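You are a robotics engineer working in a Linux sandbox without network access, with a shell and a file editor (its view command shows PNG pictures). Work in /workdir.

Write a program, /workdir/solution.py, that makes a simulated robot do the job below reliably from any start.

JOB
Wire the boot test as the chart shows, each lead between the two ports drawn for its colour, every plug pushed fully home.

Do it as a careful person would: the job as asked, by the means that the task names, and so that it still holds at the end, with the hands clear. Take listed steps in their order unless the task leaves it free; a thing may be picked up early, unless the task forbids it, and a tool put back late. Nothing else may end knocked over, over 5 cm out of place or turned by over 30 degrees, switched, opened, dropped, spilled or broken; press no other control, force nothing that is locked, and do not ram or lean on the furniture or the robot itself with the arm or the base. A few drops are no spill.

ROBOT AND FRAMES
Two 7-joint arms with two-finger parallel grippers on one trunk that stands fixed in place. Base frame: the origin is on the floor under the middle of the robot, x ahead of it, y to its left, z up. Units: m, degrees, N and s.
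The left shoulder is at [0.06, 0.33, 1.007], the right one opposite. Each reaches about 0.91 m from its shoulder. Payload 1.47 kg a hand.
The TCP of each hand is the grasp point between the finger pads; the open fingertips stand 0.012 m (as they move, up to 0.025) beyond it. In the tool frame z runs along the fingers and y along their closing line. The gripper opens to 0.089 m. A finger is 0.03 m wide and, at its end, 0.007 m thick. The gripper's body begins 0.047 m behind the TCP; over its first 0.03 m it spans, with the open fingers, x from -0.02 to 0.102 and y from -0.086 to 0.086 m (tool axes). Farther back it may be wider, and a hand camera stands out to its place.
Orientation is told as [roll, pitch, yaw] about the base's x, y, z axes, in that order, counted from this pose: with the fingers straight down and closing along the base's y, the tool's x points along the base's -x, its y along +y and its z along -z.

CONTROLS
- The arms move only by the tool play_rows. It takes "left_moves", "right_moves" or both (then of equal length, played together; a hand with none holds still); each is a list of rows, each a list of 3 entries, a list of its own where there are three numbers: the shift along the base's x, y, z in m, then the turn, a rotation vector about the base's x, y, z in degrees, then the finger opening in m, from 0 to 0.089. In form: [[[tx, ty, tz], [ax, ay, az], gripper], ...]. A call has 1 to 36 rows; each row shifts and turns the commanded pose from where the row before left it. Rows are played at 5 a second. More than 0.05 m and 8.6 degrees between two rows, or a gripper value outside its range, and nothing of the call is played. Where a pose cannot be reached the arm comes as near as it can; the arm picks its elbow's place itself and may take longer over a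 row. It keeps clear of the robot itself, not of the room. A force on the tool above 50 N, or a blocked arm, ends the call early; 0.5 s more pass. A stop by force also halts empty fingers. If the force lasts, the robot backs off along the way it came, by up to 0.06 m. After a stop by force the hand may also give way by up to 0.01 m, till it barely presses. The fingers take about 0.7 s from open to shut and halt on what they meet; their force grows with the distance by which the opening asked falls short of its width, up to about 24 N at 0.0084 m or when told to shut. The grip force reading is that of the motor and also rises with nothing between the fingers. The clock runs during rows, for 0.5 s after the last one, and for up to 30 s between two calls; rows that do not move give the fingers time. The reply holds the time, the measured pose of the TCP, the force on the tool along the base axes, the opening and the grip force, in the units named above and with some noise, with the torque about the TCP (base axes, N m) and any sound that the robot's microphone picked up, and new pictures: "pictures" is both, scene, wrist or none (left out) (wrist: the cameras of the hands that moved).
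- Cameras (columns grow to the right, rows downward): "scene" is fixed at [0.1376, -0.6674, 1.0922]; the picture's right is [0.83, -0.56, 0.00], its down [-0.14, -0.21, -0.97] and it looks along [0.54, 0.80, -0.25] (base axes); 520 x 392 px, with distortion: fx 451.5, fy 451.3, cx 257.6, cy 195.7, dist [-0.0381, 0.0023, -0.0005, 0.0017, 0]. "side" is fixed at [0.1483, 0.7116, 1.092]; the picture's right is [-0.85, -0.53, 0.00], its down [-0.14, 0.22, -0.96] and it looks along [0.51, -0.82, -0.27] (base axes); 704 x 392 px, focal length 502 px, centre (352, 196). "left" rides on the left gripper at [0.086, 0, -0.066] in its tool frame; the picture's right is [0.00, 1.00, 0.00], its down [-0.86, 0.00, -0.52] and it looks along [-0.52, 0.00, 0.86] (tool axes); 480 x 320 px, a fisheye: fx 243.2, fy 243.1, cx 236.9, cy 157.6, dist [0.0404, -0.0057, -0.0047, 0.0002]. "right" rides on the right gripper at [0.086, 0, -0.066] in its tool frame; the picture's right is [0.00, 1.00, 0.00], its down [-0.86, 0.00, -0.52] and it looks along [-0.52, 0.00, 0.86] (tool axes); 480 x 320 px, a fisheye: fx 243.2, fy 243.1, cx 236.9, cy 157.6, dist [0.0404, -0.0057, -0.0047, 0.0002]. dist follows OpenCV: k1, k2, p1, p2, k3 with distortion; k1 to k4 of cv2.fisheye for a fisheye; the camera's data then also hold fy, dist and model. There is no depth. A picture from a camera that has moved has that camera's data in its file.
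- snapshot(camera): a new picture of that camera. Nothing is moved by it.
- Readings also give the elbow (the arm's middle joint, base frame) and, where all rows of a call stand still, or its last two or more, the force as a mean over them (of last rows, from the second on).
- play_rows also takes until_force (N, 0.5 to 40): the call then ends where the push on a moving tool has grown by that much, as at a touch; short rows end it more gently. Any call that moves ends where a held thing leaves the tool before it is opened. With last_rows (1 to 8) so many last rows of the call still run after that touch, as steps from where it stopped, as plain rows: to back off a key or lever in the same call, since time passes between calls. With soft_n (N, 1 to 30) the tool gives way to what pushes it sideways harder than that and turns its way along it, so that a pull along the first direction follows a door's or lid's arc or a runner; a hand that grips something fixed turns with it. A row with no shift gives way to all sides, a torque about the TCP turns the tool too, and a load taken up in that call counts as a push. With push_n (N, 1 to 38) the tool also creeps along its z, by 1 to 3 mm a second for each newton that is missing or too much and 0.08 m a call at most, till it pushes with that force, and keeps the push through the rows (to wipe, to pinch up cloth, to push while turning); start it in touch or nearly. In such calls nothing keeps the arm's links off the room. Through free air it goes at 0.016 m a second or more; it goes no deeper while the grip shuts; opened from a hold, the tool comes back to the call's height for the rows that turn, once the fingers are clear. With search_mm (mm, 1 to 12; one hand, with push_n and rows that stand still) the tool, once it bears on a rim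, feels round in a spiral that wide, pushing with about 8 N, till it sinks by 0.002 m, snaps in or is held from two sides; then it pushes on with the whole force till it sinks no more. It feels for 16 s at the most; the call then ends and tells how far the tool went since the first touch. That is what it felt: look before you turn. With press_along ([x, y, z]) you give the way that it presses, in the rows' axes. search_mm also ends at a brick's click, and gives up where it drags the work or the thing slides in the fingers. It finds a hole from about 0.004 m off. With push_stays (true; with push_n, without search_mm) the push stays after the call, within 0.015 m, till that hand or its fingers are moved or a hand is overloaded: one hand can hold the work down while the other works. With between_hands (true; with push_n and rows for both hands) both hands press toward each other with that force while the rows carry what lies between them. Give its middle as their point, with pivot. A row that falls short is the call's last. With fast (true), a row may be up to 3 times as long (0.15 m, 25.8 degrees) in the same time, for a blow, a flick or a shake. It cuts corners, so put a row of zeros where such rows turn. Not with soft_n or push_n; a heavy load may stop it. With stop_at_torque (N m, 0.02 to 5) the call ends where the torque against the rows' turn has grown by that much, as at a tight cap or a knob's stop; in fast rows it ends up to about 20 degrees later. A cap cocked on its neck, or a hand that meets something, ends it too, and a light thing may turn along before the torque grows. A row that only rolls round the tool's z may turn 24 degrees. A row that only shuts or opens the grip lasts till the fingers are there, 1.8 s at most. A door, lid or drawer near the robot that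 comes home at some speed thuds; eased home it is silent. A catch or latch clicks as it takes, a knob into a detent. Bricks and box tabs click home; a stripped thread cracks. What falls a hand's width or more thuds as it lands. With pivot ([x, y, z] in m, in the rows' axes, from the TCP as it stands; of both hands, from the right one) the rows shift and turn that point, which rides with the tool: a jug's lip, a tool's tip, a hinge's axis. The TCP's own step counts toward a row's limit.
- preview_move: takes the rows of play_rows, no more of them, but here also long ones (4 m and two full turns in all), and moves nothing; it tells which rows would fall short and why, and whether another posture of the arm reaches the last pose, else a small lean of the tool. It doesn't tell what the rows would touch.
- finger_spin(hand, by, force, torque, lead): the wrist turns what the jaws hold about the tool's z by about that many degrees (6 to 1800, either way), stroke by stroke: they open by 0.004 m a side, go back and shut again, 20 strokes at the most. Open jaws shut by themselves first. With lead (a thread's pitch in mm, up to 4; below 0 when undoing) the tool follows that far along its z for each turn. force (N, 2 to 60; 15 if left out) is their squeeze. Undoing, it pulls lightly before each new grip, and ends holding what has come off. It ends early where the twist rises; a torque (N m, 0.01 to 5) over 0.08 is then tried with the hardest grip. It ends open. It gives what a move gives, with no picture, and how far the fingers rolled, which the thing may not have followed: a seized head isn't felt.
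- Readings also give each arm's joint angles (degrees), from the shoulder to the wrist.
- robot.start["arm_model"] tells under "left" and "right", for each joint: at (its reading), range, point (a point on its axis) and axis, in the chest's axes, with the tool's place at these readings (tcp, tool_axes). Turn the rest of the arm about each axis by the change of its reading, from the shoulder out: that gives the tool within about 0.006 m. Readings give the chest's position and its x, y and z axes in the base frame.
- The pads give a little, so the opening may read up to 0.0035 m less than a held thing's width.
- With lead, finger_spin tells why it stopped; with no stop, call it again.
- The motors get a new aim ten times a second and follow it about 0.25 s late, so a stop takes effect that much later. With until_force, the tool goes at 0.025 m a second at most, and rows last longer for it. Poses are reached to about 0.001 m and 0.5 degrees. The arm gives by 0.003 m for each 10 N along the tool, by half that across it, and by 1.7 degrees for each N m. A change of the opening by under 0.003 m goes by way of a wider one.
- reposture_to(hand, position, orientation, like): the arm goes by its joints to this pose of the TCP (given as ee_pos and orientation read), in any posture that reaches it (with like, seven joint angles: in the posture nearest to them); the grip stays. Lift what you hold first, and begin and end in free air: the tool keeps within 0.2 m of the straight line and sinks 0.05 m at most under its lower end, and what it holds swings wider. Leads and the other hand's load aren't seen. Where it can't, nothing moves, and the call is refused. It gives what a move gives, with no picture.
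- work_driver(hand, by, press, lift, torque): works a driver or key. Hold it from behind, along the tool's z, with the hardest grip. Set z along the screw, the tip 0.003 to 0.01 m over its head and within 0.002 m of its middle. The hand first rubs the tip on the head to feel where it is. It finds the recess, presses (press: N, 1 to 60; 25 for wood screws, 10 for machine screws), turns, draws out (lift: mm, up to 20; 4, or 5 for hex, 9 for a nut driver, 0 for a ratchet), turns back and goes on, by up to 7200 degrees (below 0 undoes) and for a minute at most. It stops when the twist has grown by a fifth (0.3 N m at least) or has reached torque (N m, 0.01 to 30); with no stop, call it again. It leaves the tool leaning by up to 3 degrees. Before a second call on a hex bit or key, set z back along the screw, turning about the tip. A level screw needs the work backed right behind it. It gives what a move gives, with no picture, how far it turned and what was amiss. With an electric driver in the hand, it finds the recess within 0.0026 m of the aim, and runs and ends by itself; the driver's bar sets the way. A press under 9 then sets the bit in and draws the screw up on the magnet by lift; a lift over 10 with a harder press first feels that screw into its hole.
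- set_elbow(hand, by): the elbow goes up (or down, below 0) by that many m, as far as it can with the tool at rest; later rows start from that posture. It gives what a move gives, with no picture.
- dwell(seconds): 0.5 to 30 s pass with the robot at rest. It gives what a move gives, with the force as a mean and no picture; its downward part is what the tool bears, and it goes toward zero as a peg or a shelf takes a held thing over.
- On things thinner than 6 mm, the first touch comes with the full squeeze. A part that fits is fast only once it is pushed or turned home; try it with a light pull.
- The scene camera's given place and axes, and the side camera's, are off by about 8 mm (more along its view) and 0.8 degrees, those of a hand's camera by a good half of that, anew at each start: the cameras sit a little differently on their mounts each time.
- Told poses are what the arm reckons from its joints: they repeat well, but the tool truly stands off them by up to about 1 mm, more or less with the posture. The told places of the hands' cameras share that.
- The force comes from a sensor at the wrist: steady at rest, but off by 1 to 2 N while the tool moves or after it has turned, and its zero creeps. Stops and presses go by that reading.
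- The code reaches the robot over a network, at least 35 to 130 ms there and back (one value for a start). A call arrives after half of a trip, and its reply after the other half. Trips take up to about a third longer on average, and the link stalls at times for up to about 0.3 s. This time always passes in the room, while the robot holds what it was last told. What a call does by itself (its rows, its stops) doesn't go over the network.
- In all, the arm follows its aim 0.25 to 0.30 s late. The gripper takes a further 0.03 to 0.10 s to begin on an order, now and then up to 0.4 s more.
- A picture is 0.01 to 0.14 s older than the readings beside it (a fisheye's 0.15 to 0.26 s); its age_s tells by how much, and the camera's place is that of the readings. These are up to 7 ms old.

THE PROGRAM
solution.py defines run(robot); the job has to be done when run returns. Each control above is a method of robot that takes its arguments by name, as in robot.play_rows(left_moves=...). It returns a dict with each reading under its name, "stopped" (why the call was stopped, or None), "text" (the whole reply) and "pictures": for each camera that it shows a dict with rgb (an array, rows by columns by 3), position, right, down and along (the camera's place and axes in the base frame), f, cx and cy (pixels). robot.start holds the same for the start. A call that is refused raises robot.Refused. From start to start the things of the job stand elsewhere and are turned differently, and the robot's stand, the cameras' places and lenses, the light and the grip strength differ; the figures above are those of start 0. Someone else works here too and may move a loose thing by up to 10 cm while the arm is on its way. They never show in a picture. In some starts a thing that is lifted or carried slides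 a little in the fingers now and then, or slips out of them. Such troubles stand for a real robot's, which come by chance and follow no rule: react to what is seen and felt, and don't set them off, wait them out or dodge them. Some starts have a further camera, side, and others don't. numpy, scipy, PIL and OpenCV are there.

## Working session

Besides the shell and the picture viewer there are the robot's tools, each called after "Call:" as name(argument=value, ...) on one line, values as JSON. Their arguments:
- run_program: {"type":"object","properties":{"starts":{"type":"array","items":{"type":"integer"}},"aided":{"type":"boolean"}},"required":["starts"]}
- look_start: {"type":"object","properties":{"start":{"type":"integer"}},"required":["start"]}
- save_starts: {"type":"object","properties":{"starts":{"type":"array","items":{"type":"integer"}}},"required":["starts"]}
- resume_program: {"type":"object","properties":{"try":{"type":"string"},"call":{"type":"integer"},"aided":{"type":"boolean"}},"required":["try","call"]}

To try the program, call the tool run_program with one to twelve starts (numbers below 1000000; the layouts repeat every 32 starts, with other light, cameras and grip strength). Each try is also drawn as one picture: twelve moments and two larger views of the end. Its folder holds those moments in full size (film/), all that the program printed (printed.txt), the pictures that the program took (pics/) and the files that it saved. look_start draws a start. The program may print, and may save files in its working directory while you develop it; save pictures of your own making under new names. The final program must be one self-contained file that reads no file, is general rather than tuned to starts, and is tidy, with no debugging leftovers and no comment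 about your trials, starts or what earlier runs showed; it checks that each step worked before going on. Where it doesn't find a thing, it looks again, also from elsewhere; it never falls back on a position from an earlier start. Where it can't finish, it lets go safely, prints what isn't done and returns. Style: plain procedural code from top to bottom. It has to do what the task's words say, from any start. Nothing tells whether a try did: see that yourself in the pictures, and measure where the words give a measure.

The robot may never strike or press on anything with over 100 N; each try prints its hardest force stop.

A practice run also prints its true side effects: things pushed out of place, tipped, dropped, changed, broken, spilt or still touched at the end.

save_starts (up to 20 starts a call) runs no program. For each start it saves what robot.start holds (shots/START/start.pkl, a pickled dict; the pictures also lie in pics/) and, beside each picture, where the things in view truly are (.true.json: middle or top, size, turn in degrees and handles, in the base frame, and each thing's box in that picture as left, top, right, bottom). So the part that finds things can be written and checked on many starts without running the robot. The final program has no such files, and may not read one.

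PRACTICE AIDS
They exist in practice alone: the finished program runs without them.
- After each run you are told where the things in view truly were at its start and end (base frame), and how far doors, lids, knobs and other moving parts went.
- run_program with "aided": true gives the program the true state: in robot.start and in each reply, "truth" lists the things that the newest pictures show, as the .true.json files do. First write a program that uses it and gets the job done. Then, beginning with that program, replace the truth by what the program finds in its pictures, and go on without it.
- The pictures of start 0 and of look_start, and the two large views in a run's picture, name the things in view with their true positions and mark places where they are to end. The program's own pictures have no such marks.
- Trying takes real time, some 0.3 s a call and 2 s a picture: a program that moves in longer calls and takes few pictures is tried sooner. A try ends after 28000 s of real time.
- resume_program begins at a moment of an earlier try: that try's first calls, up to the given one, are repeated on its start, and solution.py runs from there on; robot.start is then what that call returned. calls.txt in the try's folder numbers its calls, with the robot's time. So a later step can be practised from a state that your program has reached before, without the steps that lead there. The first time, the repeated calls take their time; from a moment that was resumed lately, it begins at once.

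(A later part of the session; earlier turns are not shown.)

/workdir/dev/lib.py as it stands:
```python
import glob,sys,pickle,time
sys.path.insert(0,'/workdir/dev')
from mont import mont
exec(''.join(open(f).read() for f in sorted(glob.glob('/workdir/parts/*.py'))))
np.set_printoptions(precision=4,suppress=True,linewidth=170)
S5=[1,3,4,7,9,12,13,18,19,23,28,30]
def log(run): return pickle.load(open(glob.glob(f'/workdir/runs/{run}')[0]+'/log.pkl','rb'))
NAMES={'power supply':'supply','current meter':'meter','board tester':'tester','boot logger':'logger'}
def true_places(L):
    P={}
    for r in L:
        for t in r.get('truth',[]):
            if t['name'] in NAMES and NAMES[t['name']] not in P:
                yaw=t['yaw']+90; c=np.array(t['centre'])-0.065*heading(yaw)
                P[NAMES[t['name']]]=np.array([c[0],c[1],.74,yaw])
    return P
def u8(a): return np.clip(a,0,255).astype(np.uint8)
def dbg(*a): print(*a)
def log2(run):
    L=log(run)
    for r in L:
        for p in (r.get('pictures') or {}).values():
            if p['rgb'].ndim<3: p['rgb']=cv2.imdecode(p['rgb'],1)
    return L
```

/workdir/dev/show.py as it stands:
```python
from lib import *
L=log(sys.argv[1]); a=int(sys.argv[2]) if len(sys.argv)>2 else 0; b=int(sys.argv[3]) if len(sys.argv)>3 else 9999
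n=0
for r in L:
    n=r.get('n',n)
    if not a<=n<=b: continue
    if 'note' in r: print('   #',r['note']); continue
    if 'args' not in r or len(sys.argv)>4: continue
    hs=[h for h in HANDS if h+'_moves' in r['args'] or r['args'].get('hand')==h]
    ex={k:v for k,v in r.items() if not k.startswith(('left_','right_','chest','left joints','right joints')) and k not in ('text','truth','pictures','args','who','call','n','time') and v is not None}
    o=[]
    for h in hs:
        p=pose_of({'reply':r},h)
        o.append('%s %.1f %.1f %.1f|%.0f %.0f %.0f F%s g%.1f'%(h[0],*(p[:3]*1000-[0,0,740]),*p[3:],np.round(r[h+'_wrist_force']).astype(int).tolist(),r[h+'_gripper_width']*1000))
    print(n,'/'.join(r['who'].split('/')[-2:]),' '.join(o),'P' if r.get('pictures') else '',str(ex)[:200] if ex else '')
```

```bash
cd /workdir && python dev/show.py 009_start38 0 999 notes | cut -c1-220
```

```text
   # lead red [([-117.0, 111.0], 83, 0.81), ([-156.0, -199.0], -98, 0.81)] {'l': ([0.0, 0.0], 0, 0, -18), 'r': ([0.0, 0.0], 0, 0, -18)}
   # lead yellow [([-98.0, 10.0], 97, 0.86), ([-63.0, -301.0], -75, 0.89)] {'l': ([0.0, 0.0], 0, 0, -18), 'r': ([11.0, 0.0], 0, 0, 0)}
   # lead white [([-77.0, 83.0], 93, 0.87), ([-51.0, -230.0], -76, 0.93)] {'l': ([0.0, -15.0], 0, 0, -10), 'r': ([11.0, 0.0], 0, 0, 0)}
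   # lead black [([-219.0, -371.0], -89, 0.69)] {'r': ([0.0, 0.0], 0, 0, -18)}
   # hinder [('red', 'black'), ('red', 'white'), ('white', 'black'), ('white', 'red'), ('yellow', 'black'), ('yellow', 'red'), ('yellow', 'white')] cross []
   # HANDLE yellow ()
   # close left [([0.5501, 0.0742, 0.7446], np.float64(97.2), 0.82)] ([0.0, 0.0, 97.0], 0, 0.026000000000000002)
   # landed [0.8705, 0.0517, 0.6261]
   # close right [([0.5862, -0.2422, 0.7446], np.float64(-74.9), 0.88)] ([6.0, 0.0, -75.0], 0, 0.021)
   # landed [0.0691, 0.9593, 0.2384]
   # inhand left meter OUT [0.0, 0.0, 0.0] [-2.1, -0.1, 0.6] -90.0 90 0.0131
   # pushed -2.353 snap [-11.3, 3.2, 3.8]
   # inhand right tester + [-0.0, -0.0, -0.0] [-1.3, 0.1, 0.8] -90.0 90 0.0137
   # pushed -1.1932 snap [-14.9, -3.9, 4.6]
   # lead red [([-117.0, 111.0], 83, 0.81), ([-156.0, -199.0], -97, 0.81)] {'l': ([0.0, 0.0], 0, 0, -18), 'r': ([0.0, 0.0], 0, 0, -18)}
   # lead white [([-77.0, 82.0], 93, 0.87), ([-51.0, -229.0], -75, 0.92)] {'l': ([0.0, 0.0], 0, 0, 32), 'r': ([11.0, 0.0], 0, 0, 0)}
   # lead black [([-219.0, -371.0], -89, 0.68)] {'r': ([0.0, 0.0], 0, 0, -18)}
   # hinder [('red', 'black'), ('red', 'white'), ('white', 'black'), ('white', 'red')] cross []
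   # HANDLE white ('red',)
   # close left [([0.5716, 0.1486, 0.7446], np.float64(94.2), 0.88)] ([0.0, 0.0, 94.0], 0, 0.029)
   # landed [0.8006, 0.0644, 0.6261]
   # close right [([0.5998, -0.1686, 0.7446], np.float64(-80.5), 0.88)] ([11.0, 0.0, -81.0], 0, 0.024)
   # landed [-0.1614, 0.6527, -0.0563]
   # berth 0.1998 {'left': [0.468, 0.244, 0.741, 0.0, 0.0, 90.0], 'right': [0.468, -0.056, 0.744, 0.0, 0.0, -90.0]}
   # lead red [([-117.0, 111.0], 83, 0.82), ([-156.0, -199.0], -97, 0.81)] {'l': ([0.0, 0.0], 0, 0, -18), 'r': ([0.0, 0.0], 0, 0, -18)}
   # lead white [([-184.0, 194.0], 87, 0.87), ([-181.0, -128.0], -90, 0.81)] {'l': ([0.0, -15.0], 0, 0, -10), 'r': ([0.0, 0.0], 0, 0, -18)}
   # lead black [([-219.0, -371.0], -89, 0.66)] {'r': ([0.0, 0.0], 0, 0, -18)}
   # hinder [('red', 'black'), ('red', 'white'), ('white', 'black')] cross []
   # HANDLE red ()
   # close left [([0.5335, 0.1758, 0.7446], np.float64(82.5), 0.82)] ([0.0, 0.0, 82.0], 0, 0.026000000000000002)
   # landed [0.5775, -0.0866, 0.8261]
   # close right [([0.4935, -0.1407, 0.7446], np.float64(-97.6), 0.86)] ([0.0, 0.0, -98.0], 0, 0.026000000000000002)
   # landed [1.1277, -0.2251, 0.2261]
   # inhand left supply + [-0.0, 0.0, 0.0] [-2.1, -0.4, 1.7] -90.0 90 0.0131
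   # pushed -1.826 snap [-14.0, 2.1, 4.1]
   # inhand right meter IN [10.0, -0.0, -0.0] [-0.8, 0.3, 1.0] -90.0 90 0.0137
   # pushed -1.3205 snap [-12.9, -4.4, 4.4]
   # lead white [([-184.0, 194.0], 87, 0.89), ([-181.0, -124.0], -90, 0.76)] {'l': ([0.0, 0.0], 0, 0, 32), 'r': ([0.0, 0.0], 0, 0, -9)}
   # lead black [([-219.0, -370.0], -89, 0.67)] {'r': ([0.0, 0.0], 0, 0, -18)}
   # hinder [('white', 'black')] cross []
   # HANDLE white ()
   # close left [([0.4667, 0.2556, 0.7446], np.float64(87.2), 0.9)] ([0.0, 0.0, 87.0], 0, 0.029)
   # landed [0.1848, 0.5163, 0.4261]
   # close right [([0.4684, -0.0634, 0.7446], np.float64(-90.1), 0.9)] ([0.0, 0.0, -90.0], 0, 0.029)
   # landed [0.3143, 0.2424, 0.5267]
   # inhand right logger DATA [0.0, 0.0, 1.0] [-0.1, -0.4, 0.3] -89.0 90 0.0173
   # pushed -0.3827 snap [-16.5, -1.9, 6.9]
   # berth 0.0416 {'left': [0.534, -0.142, 0.741, 0.0, 0.0, 0.0]}
   # lead white [([-127.0, -167.0], 38, 0.84)] {'r': ([0.0, 0.0], 0, 0, -18)}
   # lead black [([-219.0, -371.0], -89, 0.68)] {'r': ([0.0, 0.0], 0, 0, -18)}
   # hinder [('white', 'black')] cross []
   # HANDLE white ()
   # close right [([0.5235, -0.105, 0.7446], np.float64(36.8), 0.86)] ([0.0, 0.0, 37.0], 0, 0.029)
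   # landed [1.2057, 0.144, 0.2262]
   # inhand right tester DATA [-0.0, 0.0, -0.0] [0.0, -0.5, -0.2] -90.0 92 0.0167
   # pushed -0.1549 snap [-14.6, -2.9, 6.6]
   # lead black [([-219.0, -371.0], -89, 0.63)] {'r': ([0.0, 0.0], 0, 0, -18)}
   # hinder [] cross []
   # HANDLE black ()
   # close right [([0.4307, -0.3104, 0.7446], np.float64(-90.4), 0.79)] ([0.0, 0.0, -90.0], 0, 0.026000000000000002)
   # landed [0.0105, 0.2733, 0.1261]
   # berth 0.0117 {'right': [0.432, -0.312, 0.741, 0.0, 0.0, -90.238]}
   # lead black [([-218.0, -378.0], -90, 0.66)] {'r': ([0.0, 0.0], 0, 0, -18)}
   # hinder [] cross []
   # HANDLE black ()
   # close right [([0.4321, -0.3174, 0.7446], np.float64(-90.5), 0.82)] ([0.0, 0.0, -91.0], 0, 0.026000000000000002)
   # landed [0.723, 0.483, 0.4262]
   # berth 0.0018 {'right': [0.432, -0.311, 0.741, 0.0, 0.0, -90.555]}
   # lead black [([-218.0, -378.0], -91, 0.67)] {'r': ([0.0, 0.0], 0, 0, -18)}
   # hinder [] cross []
   # HANDLE black ()
   # close right [([0.4314, -0.3172, 0.7446], np.float64(-90.0), 0.83)] ([0.0, 0.0, -90.0], 0, 0.026000000000000002)
   # landed [0.6722, 0.9176, 0.4261]
   # berth 0.0021 {'right': [0.432, -0.311, 0.741, 0.0, 0.0, -89.951]}
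   # lead black [([-218.0, -378.0], -91, 0.66)] {'r': ([0.0, 0.0], 0, 0, -18)}
   # hinder [] cross []
   # HANDLE black ()
   # close right [([0.4321, -0.318, 0.7446], np.float64(-89.5), 0.83)] ([0.0, 0.0, -89.0], 0, 0.026000000000000002)
   # landed [0.318, 0.2331, 0.6261]
   # berth 0.0015 {'right': [0.432, -0.311, 0.741, 0.0, 0.0, -89.467]}
   # lead black [([-217.0, -378.0], -89, 0.62)] {'r': ([0.0, 0.0], 0, 0, -18)}
   # hinder [] cross []
   # HANDLE black ()
   # close right [([0.4318, -0.3172, 0.7446], np.float64(-89.9), 0.82)] ([0.0, 0.0, -90.0], 0, 0.026000000000000002)
   # landed [0.4295, -0.077, 0.3261]
   # berth 0.002 {'right': [0.432, -0.312, 0.741, 0.0, 0.0, -89.876]}
   # lead black [([-218.0, -379.0], -89, 0.63)] {'r': ([0.0, 0.0], 0, 0, -18)}
   # hinder [] cross []
   # HANDLE black ()
   # close right [([0.4321, -0.3192, 0.7446], np.float64(-89.2), 0.82)] ([0.0, 0.0, -89.0], 0, 0.026000000000000002)
   # landed [-0.116, 0.6247, 0.4261]
   # berth 0.0104 {'right': [0.432, -0.319, 0.741, 0.0, 0.0, -89.237]}
   # lead black [([-218.0, -385.0], -89, 0.65)] {'r': ([0.0, 0.0], 0, 0, -18)}
   # hinder [] cross []
   # HANDLE black ()
   # close right [([0.4312, -0.3251, 0.7446], np.float64(-89.3), 0.83)] ([0.0, 0.0, -89.0], 0, 0.026000000000000002)
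   # landed [0.4045, -0.8391, 0.4262]
   # berth 0.0024 {'right': [0.432, -0.32, 0.741, 0.0, 0.0, -89.164]}
   # lead black [([-218.0, -386.0], -89, 0.75)] {'r': ([0.0, 0.0], 0, 0, -18)}
   # hinder [] cross []
   # HANDLE black ()
   # close right [([0.4315, -0.3253, 0.7446], np.float64(-87.2), 0.83)] ([0.0, 0.0, -87.0], 0, 0.026000000000000002)
   # landed [0.7954, -0.3009, 0.3261]
   # berth 0.1666 {'right': [0.485, -0.416, 0.741, 0.0, 0.0, -82.244]}
   # lead black [([-165.0, -484.0], -82, 0.8)] {'r': ([0.0, 0.0], 0, 0, -18)}
   # hinder [] cross []
   # HANDLE black ()
   # close right [([0.4855, -0.4218, 0.7446], np.float64(-81.2), 0.82)] ([0.0, 0.0, -81.0], 0, 0.026000000000000002)
   # landed [0.219, 0.4891, 0.3264]
   # berth 2.8207 {'right': [0.604, -0.416, 0.741, 0.0, 0.0, -67.722]}
   # cpu 33.3275
```

```bash
cd /workdir && wc -l parts/* && cat dev/build.sh
```

```text
  106 parts/a_head.py
  106 parts/b_geometry.py
  104 parts/c_panels.py
  140 parts/d_leads.py
   92 parts/e_motion.py
   77 parts/f_calibrate.py
  146 parts/g_grasps.py
  133 parts/h_order.py
  168 parts/i_handling.py
   38 parts/k_main.py
 1110 total
#!/bin/bash
# dev build: parts + spy wrapper.  "final": strip dbg lines, no wrapper
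cd /workdir
if [ "$1" = final ]; then cat parts/*.py | grep -v '^ *dbg(' > solution.py; else cat parts/*.py dev/spy.py > solution.py; fi
python -c "import ast;ast.parse(open('solution.py').read())"; wc -l solution.py
```

```bash
cd /workdir && cat parts/a_head.py parts/b_geometry.py parts/c_panels.py
```

```text
"""Wires the boot test: four leads between eight ports, as the chart draws them.

Only the hand cameras are used. They are first calibrated against the front
panels and the fingers. Then each lead is found, taken by its plugs and pushed
home, and a last look checks all eight ports.
"""
import functools
import itertools

import cv2
import numpy as np
from scipy import ndimage
from scipy.optimize import least_squares
from scipy.spatial.transform import Rotation

MM = 0.001
UP = np.array([0.0, 0.0, 1.0])
HANDS = ("left", "right")
SIDE = {"left": 1, "right": -1}

# The chart: for each colour its left and its right port.
WIRING = {
    "red": ("supply +", "meter IN"),
    "yellow": ("meter OUT", "tester +"),
    "white": ("tester DATA", "logger DATA"),
    "black": ("supply -", "tester -"),
}

# Each port: its instrument, and how far right of the panel's middle it is (mm).
PORTS = {
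    "supply -": ("supply", -28), "supply +": ("supply", 28),
    "meter IN": ("meter", -28), "meter OUT": ("meter", 28),
    "tester +": ("tester", -54), "tester -": ("tester", 0),
    "tester DATA": ("tester", 54), "logger DATA": ("logger", 0),
}
PORT_HEIGHT = 42
CASE_DEPTH = 130

# The front panels, in mm to the right of the middle and above the bench.
# size: half width and height. boxes, marks: middle and half sizes. discs: port rings.
DARK, PALE, RED = (20, 28, 35), (185, 190, 210), (200, 40, 60)
PANELS = {
    "supply": dict(
        size=(61, 110), colour=(95, 105, 125), discs=[(-28, DARK), (28, RED)], slots=[],
        boxes=[(0, 88.5, 52.3, 16.3, DARK), (-28, 61.6, 5.3, 1.5, PALE), (28, 62.7, 6.3, 1.5, PALE),
               (28, 62.7, 1.5, 6.3, PALE), (0, 12, 52, 4.5, (130, 138, 158))],
        marks=[(-28, 42, 13, 13), (28, 42, 13, 13), (-28, 61.6, 9, 6), (28, 62.7, 9, 8),
               (-52.3, 88.5, 5, 18.5), (52.3, 88.5, 5, 18.5)]),
    "meter": dict(
        size=(58, 96), colour=(180, 92, 45), discs=[(-28, PALE), (28, PALE)], slots=[],
        boxes=[(0, 81.5, 49, 9.3, DARK), (-28, 62, 9.5, 7, (100, 60, 50)),
               (28, 62, 19, 6.5, (115, 68, 50)), (0, 12, 49, 4, (125, 72, 50))],
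        marks=[(-28, 42, 13, 12), (28, 42, 13, 12), (-49, 81.5, 5, 11.5), (49, 81.5, 5, 11.5)]),
    "tester": dict(
        size=(81, 75), colour=(35, 45, 65), discs=[(-54, RED), (0, DARK)], slots=[54],
        boxes=[(0, 61.6, 5.3, 1.5, PALE), (-54, 62.7, 6.3, 1.5, PALE), (-54, 62.7, 1.5, 6.3, PALE),
               (54, 61.5, 19, 5, (100, 108, 128)), (0, 12, 64, 6, (100, 108, 128))],
        marks=[(-54, 42, 13, 12), (0, 42, 6, 6), (54, 42, 13, 12), (-54, 62.7, 9, 8), (0, 61.6, 9, 6)]),
    "logger": dict(
        size=(45, 96), colour=(175, 175, 175), discs=[], slots=[0],
        boxes=[(0, 81.5, 36, 9.3, DARK), (0, 61.5, 19, 5, (105, 108, 112)), (0, 12, 36, 3.5, (115, 118, 128))],
        marks=[(0, 42, 13, 9), (-36, 81.5, 5, 11.5), (36, 81.5, 5, 11.5)]),
}

WIDE_OPEN = 0.089
FINGER_HALF_WIDTH = 0.015
FINGER_THICKNESS = 0.007
# Edges of a finger that its camera sees: both ends and the outward side, in mm from the middle of the pad's tip.
FINGER_EDGES = [((-15, 0.35, -24), (-15, 0.35, -4), (0, -1, 0)), ((-11, 0.6, 0), (11, 0.6, 0), (0, -1, 0)),
                ((15, 3.5, -0.9), (15, 5.5, -0.9), (0, 0, 1)), ((15, 7.6, -9), (15, 7.6, -3), (0, 1, 0))]

# The hand as boxes in mm: toward its camera, outward, above the fingertips. A finger's count from its pad.
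FINGER_BOXES = [((-15, 15), (0, 7), (0, 40)), ((-10, 10), (7, 14), (12, 40)), ((-15, 15), (3, 19), (37, 53)),
                ((-8, 8), (19, 30), (45, 60)), ((-8, 8), (30, 40), (54, 70)), ((-8, 8), (40, 51), (63, 79))]
BODY_BOXES = [((-22, 22), (0, 52), (72, 102)), ((-37, 37), (0, 52), (102, 170)),
              ((-53, -37), (0, 17), (105, 140)), ((60, 112), (0, 22), (72, 115))]

# Plugs: the body's length, width and thickness, the length of the metal end, the least
# opening that a good grip reads, and how far the hand may be rolled as it takes one up.
BANANA = dict(length=0.030, width=0.014, thickness=0.012, pin=0.016, gripped=0.0113, roll=30)
DATA = dict(length=0.030, width=0.017, thickness=0.009, pin=0.009, gripped=0.016, roll=11)
PLUGS = {"red": BANANA, "yellow": BANANA, "white": DATA, "black": BANANA}
SPANS = {"red": 0.313, "yellow": 0.313, "white": 0.313, "black": 0.478}
SHADES = [("red", (200, 50, 50)), ("red", (240, 125, 125)), ("yellow", (205, 170, 45)), ("yellow", (240, 220, 130)),
          ("white", (215, 215, 215)), ("black", (45, 45, 48))]
BENCH_COLOUR = (75, 138, 230)

# The arm: fingertips beyond the TCP, wrist above them and beside their axis, shoulder to wrist at a safe stretch.
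TIP_REACH, WRIST_HEIGHT, WRIST_OFFSET, ARM_LENGTH = 0.025, 0.272, 0.076, 0.635
WORKING_POSTURE = [40, -15, 0, 130, 0, 55, -145]
MOUNT_SPREAD = np.array([0.003, 0.003, 0.006, 0.006, 0.006, 0.006])

FIRST_LOOK = np.array([0.42, 0.0, 0.965])
# Where both hands look from: back from the panels, aside from the row's middle, height, pitch, yaw.
OVERVIEW = (0.205, 0.17, 0.225, -10, 0)
CLOSE_LOOKS = [(0.11, 0.15, 0.11, -10, 45), (0.10, 0.15, 0.10, -30, 0), (0.18, 0.20, 0.06, 15, 0)]
SURVEY_LOOKS = [(0.125, 0.105, 0.11, 8, 0), (0.125, 0.25, 0.11, 8, 20)]
PANEL_SCORE = 0.35

CABLE = 0.004
LOOP_LENGTH = 175
LOOP_HEIGHT = 0.05
HANDS_APART = 0.17
ROUNDS = 14


# ---------------------------------------------------------------- geometry

def tool_axes(roll, pitch, yaw):
    """The pitch comes first, so that a roll turns the hand about the axis of a plug that it holds."""
    return Rotation.from_euler("yxz", [pitch, roll, yaw], degrees=True).as_matrix() @ np.diag([-1.0, 1.0, -1.0])


def read_angles(reply, hand):
    pitch, roll, yaw = Rotation.from_euler("xyz", reply[hand + "_orientation"], True).as_euler("yxz", True)
    return roll, pitch, yaw


def heading(yaw):
    return np.array([np.cos(np.radians(yaw)), np.sin(np.radians(yaw)), 0.0])


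def yaw_of(line):
    return np.degrees(np.arctan2(line[..., 1], line[..., 0]))


def wrap(angle):
    return (angle + 180.0) % 360.0 - 180.0


def fingertip_reach(opening):
    """How far the fingertips stand beyond the TCP; they swing on links 55 mm long."""
    return np.sqrt(0.055 ** 2 - (opening / 2 - 0.009) ** 2) - 0.030


def make_view(reply, hand, mount):
    """A hand camera's picture. mount is the camera's shift and turn off its told place."""
    view = dict(reply["pictures"][hand])
    view.update(hand=hand, mount=mount, rgb=np.asarray(view["rgb"], np.float32),
                tcp=np.array(reply[hand + "_ee_pos"]), tool=tool_axes(*read_angles(reply, hand)),
                opening=reply[hand + "_gripper_width"])
    return view


def camera_pose(view):
    axes = np.array([view["right"], view["down"], view["along"]]).T
    mount = view["mount"]
    return view["position"] + axes @ mount[:3], axes @ Rotation.from_rotvec(mount[3:]).as_matrix()


def fisheye_stretch(view, angle):
    return 1 + sum(k * angle ** (2 * i + 2) for i, k in enumerate(view["dist"]))


def project(view, points):
    place, axes = camera_pose(view)
    local = (np.asarray(points) - place) @ axes
    radius = np.hypot(local[..., 0], local[..., 1]) + 1e-12
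    angle = np.minimum(np.arctan2(radius, local[..., 2]), 1.5)
    scale = angle * fisheye_stretch(view, angle) / radius
    return np.stack([view["cx"] + view["f"] * scale * local[..., 0],
                     view["cy"] + view["fy"] * scale * local[..., 1]], -1)


def grid(origin, down, right, shape):
    rows, columns = np.indices(shape)
    return origin + rows[..., None] * np.asarray(down) + columns[..., None] * np.asarray(right)


def sample(image, pixels, how=cv2.INTER_CUBIC):
    pixels = pixels.astype(np.float32)
    return cv2.remap(image, pixels[..., 0], pixels[..., 1], how)


def box_corners(xs, ys, zs):
    return np.array(list(itertools.product(xs, ys, zs)), float)


def from_tool(view, points):
    return view["tcp"] + np.asarray(points) @ view["tool"].T


def paint_hull(mask, pixels, value):
    cv2.fillConvexPoly(mask, cv2.convexHull(np.round(pixels * 16).astype(np.int32)), value, shift=4)


def clear_sight(view):
    """1 where the picture shows the room, 0 on the camera's own gripper and the lens's rim."""
    rows, columns = np.indices(view["rgb"].shape[:2])
    mask = (np.hypot(columns - view["cx"], rows - view["cy"]) < 1.06 * view["f"]).astype(np.uint8)
    half, tip = view["opening"] / 2, fingertip_reach(view["opening"])
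    parts = [box_corners((0.0, 0.022), (y, y + 0.018), (-0.06, -0.047)) for y in (0.0, 0.018, 0.036)]
    parts += [box_corners((-0.016, 0.016), (half, half + 0.007), (tip - 0.04, tip)),
              box_corners((-0.010, 0.010), (half, half + 0.014), (tip - 0.04, tip - 0.011)),
              box_corners((-0.015, 0.015), (half + 0.003, half + 0.019), (tip - 0.075, tip - 0.037)),
              box_corners((-0.008, 0.008), (half + 0.015, half + 0.05), (tip - 0.075, tip - 0.05))]
    for part, side in itertools.product(parts, (1, -1)):
        paint_hull(mask, project(view, from_tool(view, part * [1, side, 1])), 0)
    return cv2.erode(mask, np.ones((5, 5), np.uint8), borderValue=0).astype(np.float32)


def peak(scores):
    """The highest score and its (row, column), to a fraction of a cell."""
    cell = np.array(np.unravel_index(np.argmax(scores), scores.shape))
    best, place = scores[tuple(cell)], cell.astype(float)
    for axis, step in enumerate(np.eye(scores.ndim, dtype=int)):
        if 0 < cell[axis] < scores.shape[axis] - 1:
            before, after = scores[tuple(cell - step)], scores[tuple(cell + step)]
            place[axis] += 0.5 * (after - before) / max(2 * best - before - after, 1e-9)
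    return best, place


# ---------------------------------------------------------------- instruments
# An instrument's place is [x, y, z, yaw]: the middle of its panel's foot, and the way into its ports.

def panel_point(place, right, height, depth=0.0):
    return place[:3] + MM * (right * heading(place[3] - 90) + height * UP + depth * heading(place[3]))


def draw_panel(name, area, step):
    """A drawing of a part (middle and half sizes) of a panel, at step mm a pixel."""
    panel = PANELS[name]
    right, height = np.meshgrid(area[0] + step * np.arange(-int(area[2] / step), int(area[2] / step) + 1),
                                area[1] - step * np.arange(-int(area[3] / step), int(area[3] / step) + 1))
    boxes = list(panel["boxes"])
    for at in panel["slots"]:
        boxes += [(at, PORT_HEIGHT, 10, 9.7, PALE), (at, PORT_HEIGHT, 6.8, 2.9, DARK)]
    shapes = [(np.maximum(abs(right - u) - a, abs(height - v) - b), colour) for u, v, a, b, colour in boxes]
    for at, colour in panel["discs"]:
        radius = np.hypot(right - at, height - PORT_HEIGHT)
        shapes += [(radius - 10, colour), (radius - 3.3, (115, 122, 135)), (radius - 2.4, DARK)]
    image = np.zeros(right.shape + (3,)) + panel["colour"]
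    for distance, colour in shapes:
        image += np.clip(0.5 - distance / max(step, 1.0), 0, 1)[..., None] * (colour - image)
    return image.astype(np.float32)


def match_panel(view, name, place, area, step, reach, by_colour=False):
    """Scores for a part of a panel shifted by up to reach (down, right; mm) from where it is expected."""
    drawing = draw_panel(name, area, step)
    shape = np.array(drawing.shape[:2]) + 2 * (np.array(reach) / step).astype(int)
    corner = panel_point(place, area[0] - step * (shape[1] // 2), area[1] + step * (shape[0] // 2))
    points = grid(corner, -step * MM * UP, step * MM * heading(place[3] - 90), shape)
    image = sample(view["rgb"], project(view, points))
    scores = cv2.matchTemplate(image, drawing, cv2.TM_CCOEFF_NORMED)
    if by_colour:
        scores += 3 * np.minimum(cv2.matchTemplate(image, drawing, cv2.TM_CCORR_NORMED) - 0.93, 0)
    return scores


def search_panel(views, name, guess, depths, yaws, reach, step):
    """The best score and place of a whole panel near a guess, as all the views agree on it."""
    half, height = PANELS[name]["size"]
    area = (0, height / 2, half - 2, height / 2 - 3)
    found = []
    for depth, yaw in itertools.product(depths, yaws):
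        place = np.append(panel_point(guess, 0, 0, depth), guess[3] + yaw)
        scores = np.mean([match_panel(view, name, place, area, step, reach, True) for view in views], 0)
        score, cell = peak(scores)
        down, right = step * (cell - np.array(scores.shape) // 2)
        found.append((score, np.append(panel_point(place, right, -down), place[3])))
    return max(found, key=lambda item: item[0])


def sight_marks(view, places, reach):
    """The panels' marks that a view shows well: (instrument, mark, pixel)."""
    clear, camera = clear_sight(view), camera_pose(view)[0]
    sightings, step = [], 0.4
    for name, place in places.items():
        for mark in PANELS[name]["marks"]:
            outline = [[panel_point(place, mark[0] + a * mark[2], mark[1] + b * mark[3])
                        for a in (-1, 0, 1)] for b in (-1, 0, 1)]
            line = outline[1][1] - camera
            if (line @ heading(place[3]) < 0.45 * np.linalg.norm(line)
                    or sample(clear, project(view, outline), cv2.INTER_NEAREST).min() < 1):
                continue
            scores = match_panel(view, name, place, mark, step, (reach, reach))
            score, cell = peak(scores)
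            down, right = step * (cell - np.array(scores.shape) // 2)
            if score > 0.7 and max(abs(down), abs(right)) < reach - 2 * step:
                sightings.append((name, mark, project(view, panel_point(place, mark[0] + right, mark[1] - down))))
    return sightings


def mark_errors(view, sightings, places):
    points = [panel_point(places[name], *mark[:2]) for name, mark, _ in sightings]
    pixels = [pixel for _, _, pixel in sightings]
    return (project(view, np.reshape(points, (-1, 3))) - np.reshape(pixels, (-1, 2))).ravel()


def sight_finger_edges(view):
    """Points on the outline of the open fingers: (point in the tool frame, normal, pixel)."""
    half, tip = view["opening"] / 2, fingertip_reach(view["opening"])
    brightness = view["rgb"].mean(2)
    offsets = np.arange(-6, 6.1, 0.25)
    sightings = []
    for side, (first, last, outward) in itertools.product((1, -1), FINGER_EDGES):
        mirror = np.array([1, side, 1])
        for spot in np.linspace(first, last, 4):
            point = (spot * MM + [0, half, tip]) * mirror
            nearby = point + 1e-5 * mirror * [[0, 0, 0], np.subtract(last, first), outward]
            pixel, ahead, outside = project(view, from_tool(view, nearby))
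            normal = (ahead - pixel)[::-1] * [1, -1] / np.linalg.norm(ahead - pixel)
            normal *= np.sign(normal @ (outside - pixel))
            profile = sample(brightness, (pixel + offsets[:, None] * normal)[None])[0]
            _, (cell,) = peak(ndimage.gaussian_filter1d(profile, 3, order=1))
            if profile[-6:].min() > 1.8 * profile[:6].max() + 10 and 8 < cell < len(offsets) - 9:
                sightings.append((point, normal, pixel + (offsets[0] + 0.25 * cell) * normal))
    return sightings


def edge_errors(view, sightings):
    points, normals, pixels = (np.array(column) for column in zip(*sightings))
    return np.sum((project(view, from_tool(view, points)) - pixels) * normals, 1)
```

```bash
cd /workdir && cat parts/d_leads.py parts/e_motion.py parts/f_calibrate.py
```

```text
# ---------------------------------------------------------------- leads
# A plan is the bench seen from above, 1 mm a cell: rows run along x, columns along y.

def to_cells(plan, points):
    return (np.asarray(points)[..., :2] - plan["origin"][:2]) / MM


def read_plan(plan, layer, points):
    cells = to_cells(plan, points)
    return ndimage.map_coordinates(layer, [cells[..., 0], cells[..., 1]], np.float32, order=1, mode="nearest")


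def plug_area(plug, along, across):
    """Points beside a plug, given in mm from its body's middle."""
    ahead, aside = np.meshgrid(along, across, indexing="ij")
    return plug["at"] + MM * (ahead[..., None] * heading(plug["yaw"]) + aside[..., None] * heading(plug["yaw"] + 90))


def case_corners(name, place, margin=0.0):
    half, height = PANELS[name]["size"]
    corners = box_corners((-half - margin, half + margin), (0, height + margin), (-margin, CASE_DEPTH))
    return np.array([panel_point(place, *corner) for corner in corners])


def disc(diameter):
    return cv2.getStructuringElement(cv2.MORPH_ELLIPSE, (diameter, diameter))


def split_colours(image, seen):
    """Where the bench is, and how much of each cell each lead's colour covers."""
    red, green, blue = cv2.split(cv2.GaussianBlur(image, (0, 0), 1.0))
    bluish = seen & (blue > 1.5 * red + 15) & (green > 1.25 * red + 5) & (green > 0.42 * blue)
    bare = cv2.erode(bluish.astype(np.uint8), disc(7)).astype(np.float32)
    total, weight = 1e-6 * np.float32(BENCH_COLOUR), 1e-6
    for size, share in ((21, 1.0), (81, 0.02)):
        total = total + share * cv2.blur(image * bare[..., None], (size, size))
        weight = weight + share * cv2.blur(bare, (size, size))[..., None]
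    ground = total / weight
    light = ground[..., :2].sum(2, keepdims=True) / sum(BENCH_COLOUR[:2])
    shares, misfits = [], []
    for _, colour in SHADES:
        contrast = np.minimum(light * np.float32(colour), 255) - ground
        share = np.maximum(np.sum((image - ground) * contrast, 2) / np.sum(contrast ** 2, 2), 0)
        shares.append(np.minimum(share, 1))
        misfits.append(np.sum((image - ground - share[..., None] * contrast) ** 2, 2))
    bench = cv2.morphologyEx(np.pad(cv2.dilate(bare, disc(7)), 25), cv2.MORPH_CLOSE, np.ones((45, 45)))
    bench = (cv2.erode(bench, disc(9))[25:-25, 25:-25] > 0) & seen
    best, cover = np.argmin(misfits, 0), dict.fromkeys(WIRING, 0)
    for index, (name, _) in enumerate(SHADES):
        cover[name] = cover[name] + shares[index] * (best == index) * bench
    cover["black"] = np.clip(cover["black"] * 2.2 - 1.0, 0, 1)  # Shadows are not as dark as the lead.
    return bench, cover


def make_plan(views, solids, origin, shape):
    """Joins views into one plan; each cell comes from the nearest camera that sees the bench there."""
    plan = dict(origin=origin, bench=np.zeros(shape, bool), image=np.zeros(shape + (3,), np.float32),
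                cover={name: np.zeros(shape, np.float32) for name in WIRING})
    points = grid(origin, [MM, 0, 0], [0, MM, 0], shape)
    nearest = np.full(shape, np.inf)
    for view in views:
        camera, pixels = camera_pose(view)[0], project(view, points)
        seen = sample(clear_sight(view), pixels, cv2.INTER_NEAREST)
        for corners in solids:
            drop = np.maximum(camera[2] - corners[:, 2:], 0.01)
            paint_hull(seen, to_cells(plan, camera + (corners - camera) * (camera[2] - origin[2]) / drop)[:, ::-1], 0)
        image = sample(view["rgb"], pixels)
        bench, cover = split_colours(image, seen > 0)
        distance = np.linalg.norm(points - camera, axis=2)
        use = bench & (distance < nearest)
        nearest[use], plan["bench"][use], plan["image"][use] = distance[use], True, image[use]
        for name in WIRING:
            plan["cover"][name][use] = cover[name][use]
    return plan


def fit_plug(plan, colour, at):
    """Fits a plug's body to the patch of its colour near a point; the cable tells which end is the rear."""
    cover, shape = plan["cover"][colour], PLUGS[colour]
    points = plug_area(dict(at=at, yaw=0), np.arange(-30, 31), np.arange(-30, 31))
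    patch = np.clip(read_plan(plan, cover, points) * 2 - 0.5, 0, 1)

    def body(x):
        offsets = (points - at) / MM - [x[0], x[1], 0]
        ends = shape["length"] / MM / 2 + 2 - abs(offsets @ heading(x[2]))
        sides = shape["width"] / MM / 2 + 0.5 - abs(offsets @ heading(x[2] + 90))
        return np.clip(0.5 + ends / 4, 0, 1) * np.clip(0.5 + sides / 3, 0, 1)

    guesses = [np.append(shift * heading(yaw)[:2], yaw) for yaw in range(0, 180, 15) for shift in (-8, 0, 8)]
    guess = max(guesses, key=lambda x: np.sum(body(x) * patch))
    x = least_squares(lambda x: (body(x) - patch).ravel(), guess, x_scale=[1, 1, 4]).x
    ways = [dict(colour=colour, at=at + [x[0] * MM, x[1] * MM, 0], yaw=wrap(x[2] + flip),
                 score=np.sum(body(x) * patch) / np.sum(body(x))) for flip in (0, 180)]

    def tail(plug):
        near = read_plan(plan, cover, plug_area(plug, np.arange(-30, -20), np.arange(-4, 5)))
        far = read_plan(plan, cover, plug_area(plug, np.arange(-46, -35), np.arange(-14, 15)))
        return near.max(1).mean() * (0.5 + far.max(1).mean())

    return max(ways, key=tail)


def find_plugs(plan, colour):
    """The plugs of a colour that lie on the bench, the clearest first."""
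    thick = cv2.filter2D(np.clip(plan["cover"][colour] * 2 - 0.5, 0, 1), -1, disc(15) / disc(15).sum())
    thick = cv2.GaussianBlur(thick, (0, 0), 2)
    plugs = []
    for _ in range(6):
        row, column = np.unravel_index(np.argmax(thick), thick.shape)
        if thick[row, column] < 0.45:
            break
        plug = fit_plug(plan, colour, plan["origin"] + [row * MM, column * MM, 0])
        cv2.circle(thick, (int(column), int(row)), 18, 0, -1)
        if plug["score"] > 0.55 and all(np.linalg.norm(plug["at"] - other["at"]) > 0.014 for other in plugs):
            plugs.append(plug)
    return sorted(plugs, key=lambda plug: -plug["score"])


def pieces_of(mask, least):
    """Numbers the connected patches of a mask, leaving out the small ones."""
    _, labels, stats, _ = cv2.connectedComponentsWithStats(mask.astype(np.uint8))
    return labels * (stats[labels, cv2.CC_STAT_AREA] >= least)


def lead_mask(plan, colour):
    solid = cv2.morphologyEx((plan["cover"][colour] > 0.4).astype(np.uint8), cv2.MORPH_OPEN, np.ones((2, 2)))
    return pieces_of(solid, 60) > 0


def lies_on(upper, lower):
    """Whether one lead's cells join up pieces of another's, as they do where it crosses over it."""
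    pieces = pieces_of(lower, 150)
    joined = pieces_of((pieces > 0) | (distance_to(upper) < 0.004), 1)
    return len(np.unique(joined[pieces > 0])) < len(np.unique(pieces[pieces > 0]))


def distance_to(mask):
    return np.minimum(cv2.distanceTransform((mask == 0).astype(np.uint8), cv2.DIST_L2, 5) * MM, 1.0)


# ---------------------------------------------------------------- moving
# A pose is [x, y, z, roll, pitch, yaw] of the point between the shut fingertips.

def hand_yaw(hand, yaw):
    """A yaw, counted the way round that this wrist can turn."""
    return wrap(yaw - SIDE[hand] * 120) + SIDE[hand] * 120


def tcp_of(pose):
    return pose[:3] - TIP_REACH * tool_axes(*pose[3:])[:, 2]


def pose_of(job, hand):
    roll, pitch, yaw = read_angles(job["reply"], hand)
    tip = job["reply"][hand + "_ee_pos"] + TIP_REACH * tool_axes(roll, pitch, yaw)[:, 2]
    return np.append(tip, [roll, pitch, hand_yaw(hand, yaw)])


def shifted(pose, shift):
    return pose + np.append(shift, np.zeros(3))


def backed(pose, distance):
    return shifted(pose, -distance * tool_axes(*pose[3:])[:, 2])


def in_reach(job, hand, pose):
    fingers = tool_axes(*pose[3:])[:, 2]
    line = pose[:3] - WRIST_HEIGHT * fingers - job["shoulders"][hand]
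    stretch = np.hypot(line @ fingers, np.linalg.norm(np.cross(line, fingers)) - WRIST_OFFSET)
    return stretch < ARM_LENGTH and -15 < SIDE[hand] * (pose[5] - yaw_of(line)) < 235


def rows_along(poses, opening):
    rows = []
    for first, last in zip(poses, poses[1:]):
        spin = Rotation.from_matrix(tool_axes(*last[3:]) @ tool_axes(*first[3:]).T).as_rotvec(degrees=True)
        rows.append([(tcp_of(last) - tcp_of(first)).tolist(), spin.tolist(), opening])
    return rows


def play(job, goals, step=0.03, rests=2, **options):
    """Takes the hands straight toward their goals in one call."""
    gaps = np.array([goal - pose_of(job, hand) for hand, goal in goals.items()])
    count = max(np.linalg.norm(gaps[:, :3], axis=1).max() / step, np.abs(gaps[:, 3:]).sum(1).max() / 8)
    for hand, goal in goals.items():
        poses = list(np.linspace(pose_of(job, hand), goal, int(count) + 2))[:37 - rests]
        options[hand + "_moves"] = rows_along(poses + poses[-1:] * rests, job["opening"][hand])
    job["reply"] = reply = job["robot"].play_rows(**options)
    job["popped"] |= "pop" in (reply.get("heard") or "")
    job["held"] = {hand: hold for hand, hold in job["held"].items() if reply[hand + "_gripper_width"] > 0.002}
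    return reply


def move(job, goals, **options):
    """A move through free air; tells whether the hands got there."""
    for _ in range(3):
        held = len(job["held"])
        stopped = play(job, goals, **options)["stopped"]
        gaps = np.abs([goal - pose_of(job, hand) for hand, goal in goals.items()])
        if gaps[:, :3].max() < 0.004 and gaps[:, 3:].max() < 2:
            return True
        if len(job["held"]) < held or "force" in (stopped or ""):
            break
    return False


def grip(job, hand, opening):
    job["opening"][hand] = opening
    return play(job, {hand: pose_of(job, hand)})[hand + "_gripper_width"]


def reposture(job, hand, pose):
    """Takes a hand to a pose in free air with its arm in the usual working posture."""
    try:
        job["reply"] = job["robot"].reposture_to(hand=hand, position=tcp_of(pose).tolist(),
                                                 orientation=pose[3:].tolist(), like=WORKING_POSTURE)
    except job["robot"].Refused:
        move(job, {hand: pose})


def look(job, goals):
    move(job, goals, rests=3, pictures="wrist")
    return [make_view(job["reply"], hand, job["mounts"][hand]) for hand in goals]


def both_hands(middle, back, apart, height, pitch, yaw):
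    """Mirrored poses for the two hands about a point."""
    return {hand: np.append(middle + [-back, side * apart, height], [0, pitch, side * yaw])
            for hand, side in SIDE.items()}


# ---------------------------------------------------------------- finding the instruments

def row_middle(places):
    """The point on the bench below the middle of the row of panels."""
    meter = places["meter"]
    return np.array([meter[0], meter[1] - 0.12, meter[2]])


def find_meter(job):
    """The meter's rough place, or None."""
    for back, aside in ((0, 0), (0.08, 0.12), (0.08, -0.12), (-0.06, 0)):
        views = look(job, both_hands(FIRST_LOOK + [-back, aside, 0], 0, 0.17, 0, -25, 0))
        guess = np.append(FIRST_LOOK + [0.23, aside, -0.22], 0)
        score, place = search_panel(views, "meter", guess, range(-200, 201, 10), [0], (100, 500), 3.0)
        if score > PANEL_SCORE:
            return place
    return None


def find_panel(views, name, guess, reach):
    """The rough place of a panel that stands on the bench near a guess, or None."""
    found = [search_panel([view], name, guess, range(-120, 41, 10), [-15, 0, 15], (9, reach), 3.0) + (view,)
             for view in views]
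    _, place, view = max(found, key=lambda item: item[0])
    place[2] = guess[2]
    score, place = search_panel([view], name, place, range(-16, 17, 2), range(-12, 13, 3), (0, 20), 2.0)
    return place if score > PANEL_SCORE else None


def adjust(job, views, edge_views, reach):
    """Fits the cameras' mounts and the instruments' places to what the views show."""
    places, mounts = job["places"], job["mounts"]
    marks = [(view, sight_marks(view, places, reach)) for view in views]
    edges = [(view, sight_finger_edges(view)) for view in edge_views]

    def errors(x):
        mounts["left"][:], mounts["right"][:] = x[:6] * MOUNT_SPREAD, x[6:12] * MOUNT_SPREAD
        for name, change in zip(places, x[13:].reshape(-1, 3)):
            places[name] = guesses[name] + [change[0] * MM, change[1] * MM, x[12] * MM, change[2]]
        return np.concatenate([mark_errors(view, seen, places) for view, seen in marks]
                              + [edge_errors(view, seen) for view, seen in edges if seen]
                              + [0.2 * x[:12], 0.005 * x[12:]])

    guesses = dict(places)
    fit = least_squares(errors, np.zeros(13 + 3 * len(places)), loss="soft_l1", f_scale=0.3)
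    return np.median(np.abs(errors(fit.x)))


def calibrate(job):
    """Finds the four instruments and how the hand cameras sit on their mounts; tells whether that worked."""
    meter = find_meter(job)
    if meter is None:
        return False
    middle = row_middle({"meter": meter})
    views = look(job, both_hands(middle, *OVERVIEW))
    places = {name: find_panel(views, name, meter, 450) for name in PANELS}
    if any(place is None for place in places.values()):
        return False
    job["places"] = places
    adjust(job, views, [], 12)
    for stand in CLOSE_LOOKS:
        views += look(job, both_hands(row_middle(places), *stand))
    adjust(job, views, [], 12)
    return adjust(job, views, views[-2:], 4) < 0.5


def instruments_stayed(job, views):
    """Whether the instruments that still have open ports stand where they were found."""
    for name in {PORTS[port][0] for port in PORTS if port not in job["wired"]}:
        places = {name: job["places"][name]}
        errors = np.concatenate([mark_errors(view, sight_marks(view, places, 5), places) for view in views])
        if len(errors) < 4 or np.median(np.linalg.norm(errors.reshape(-1, 2), axis=1)) > 2:
            dbg("MOVED", name, errors)
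            return False
    return True
```

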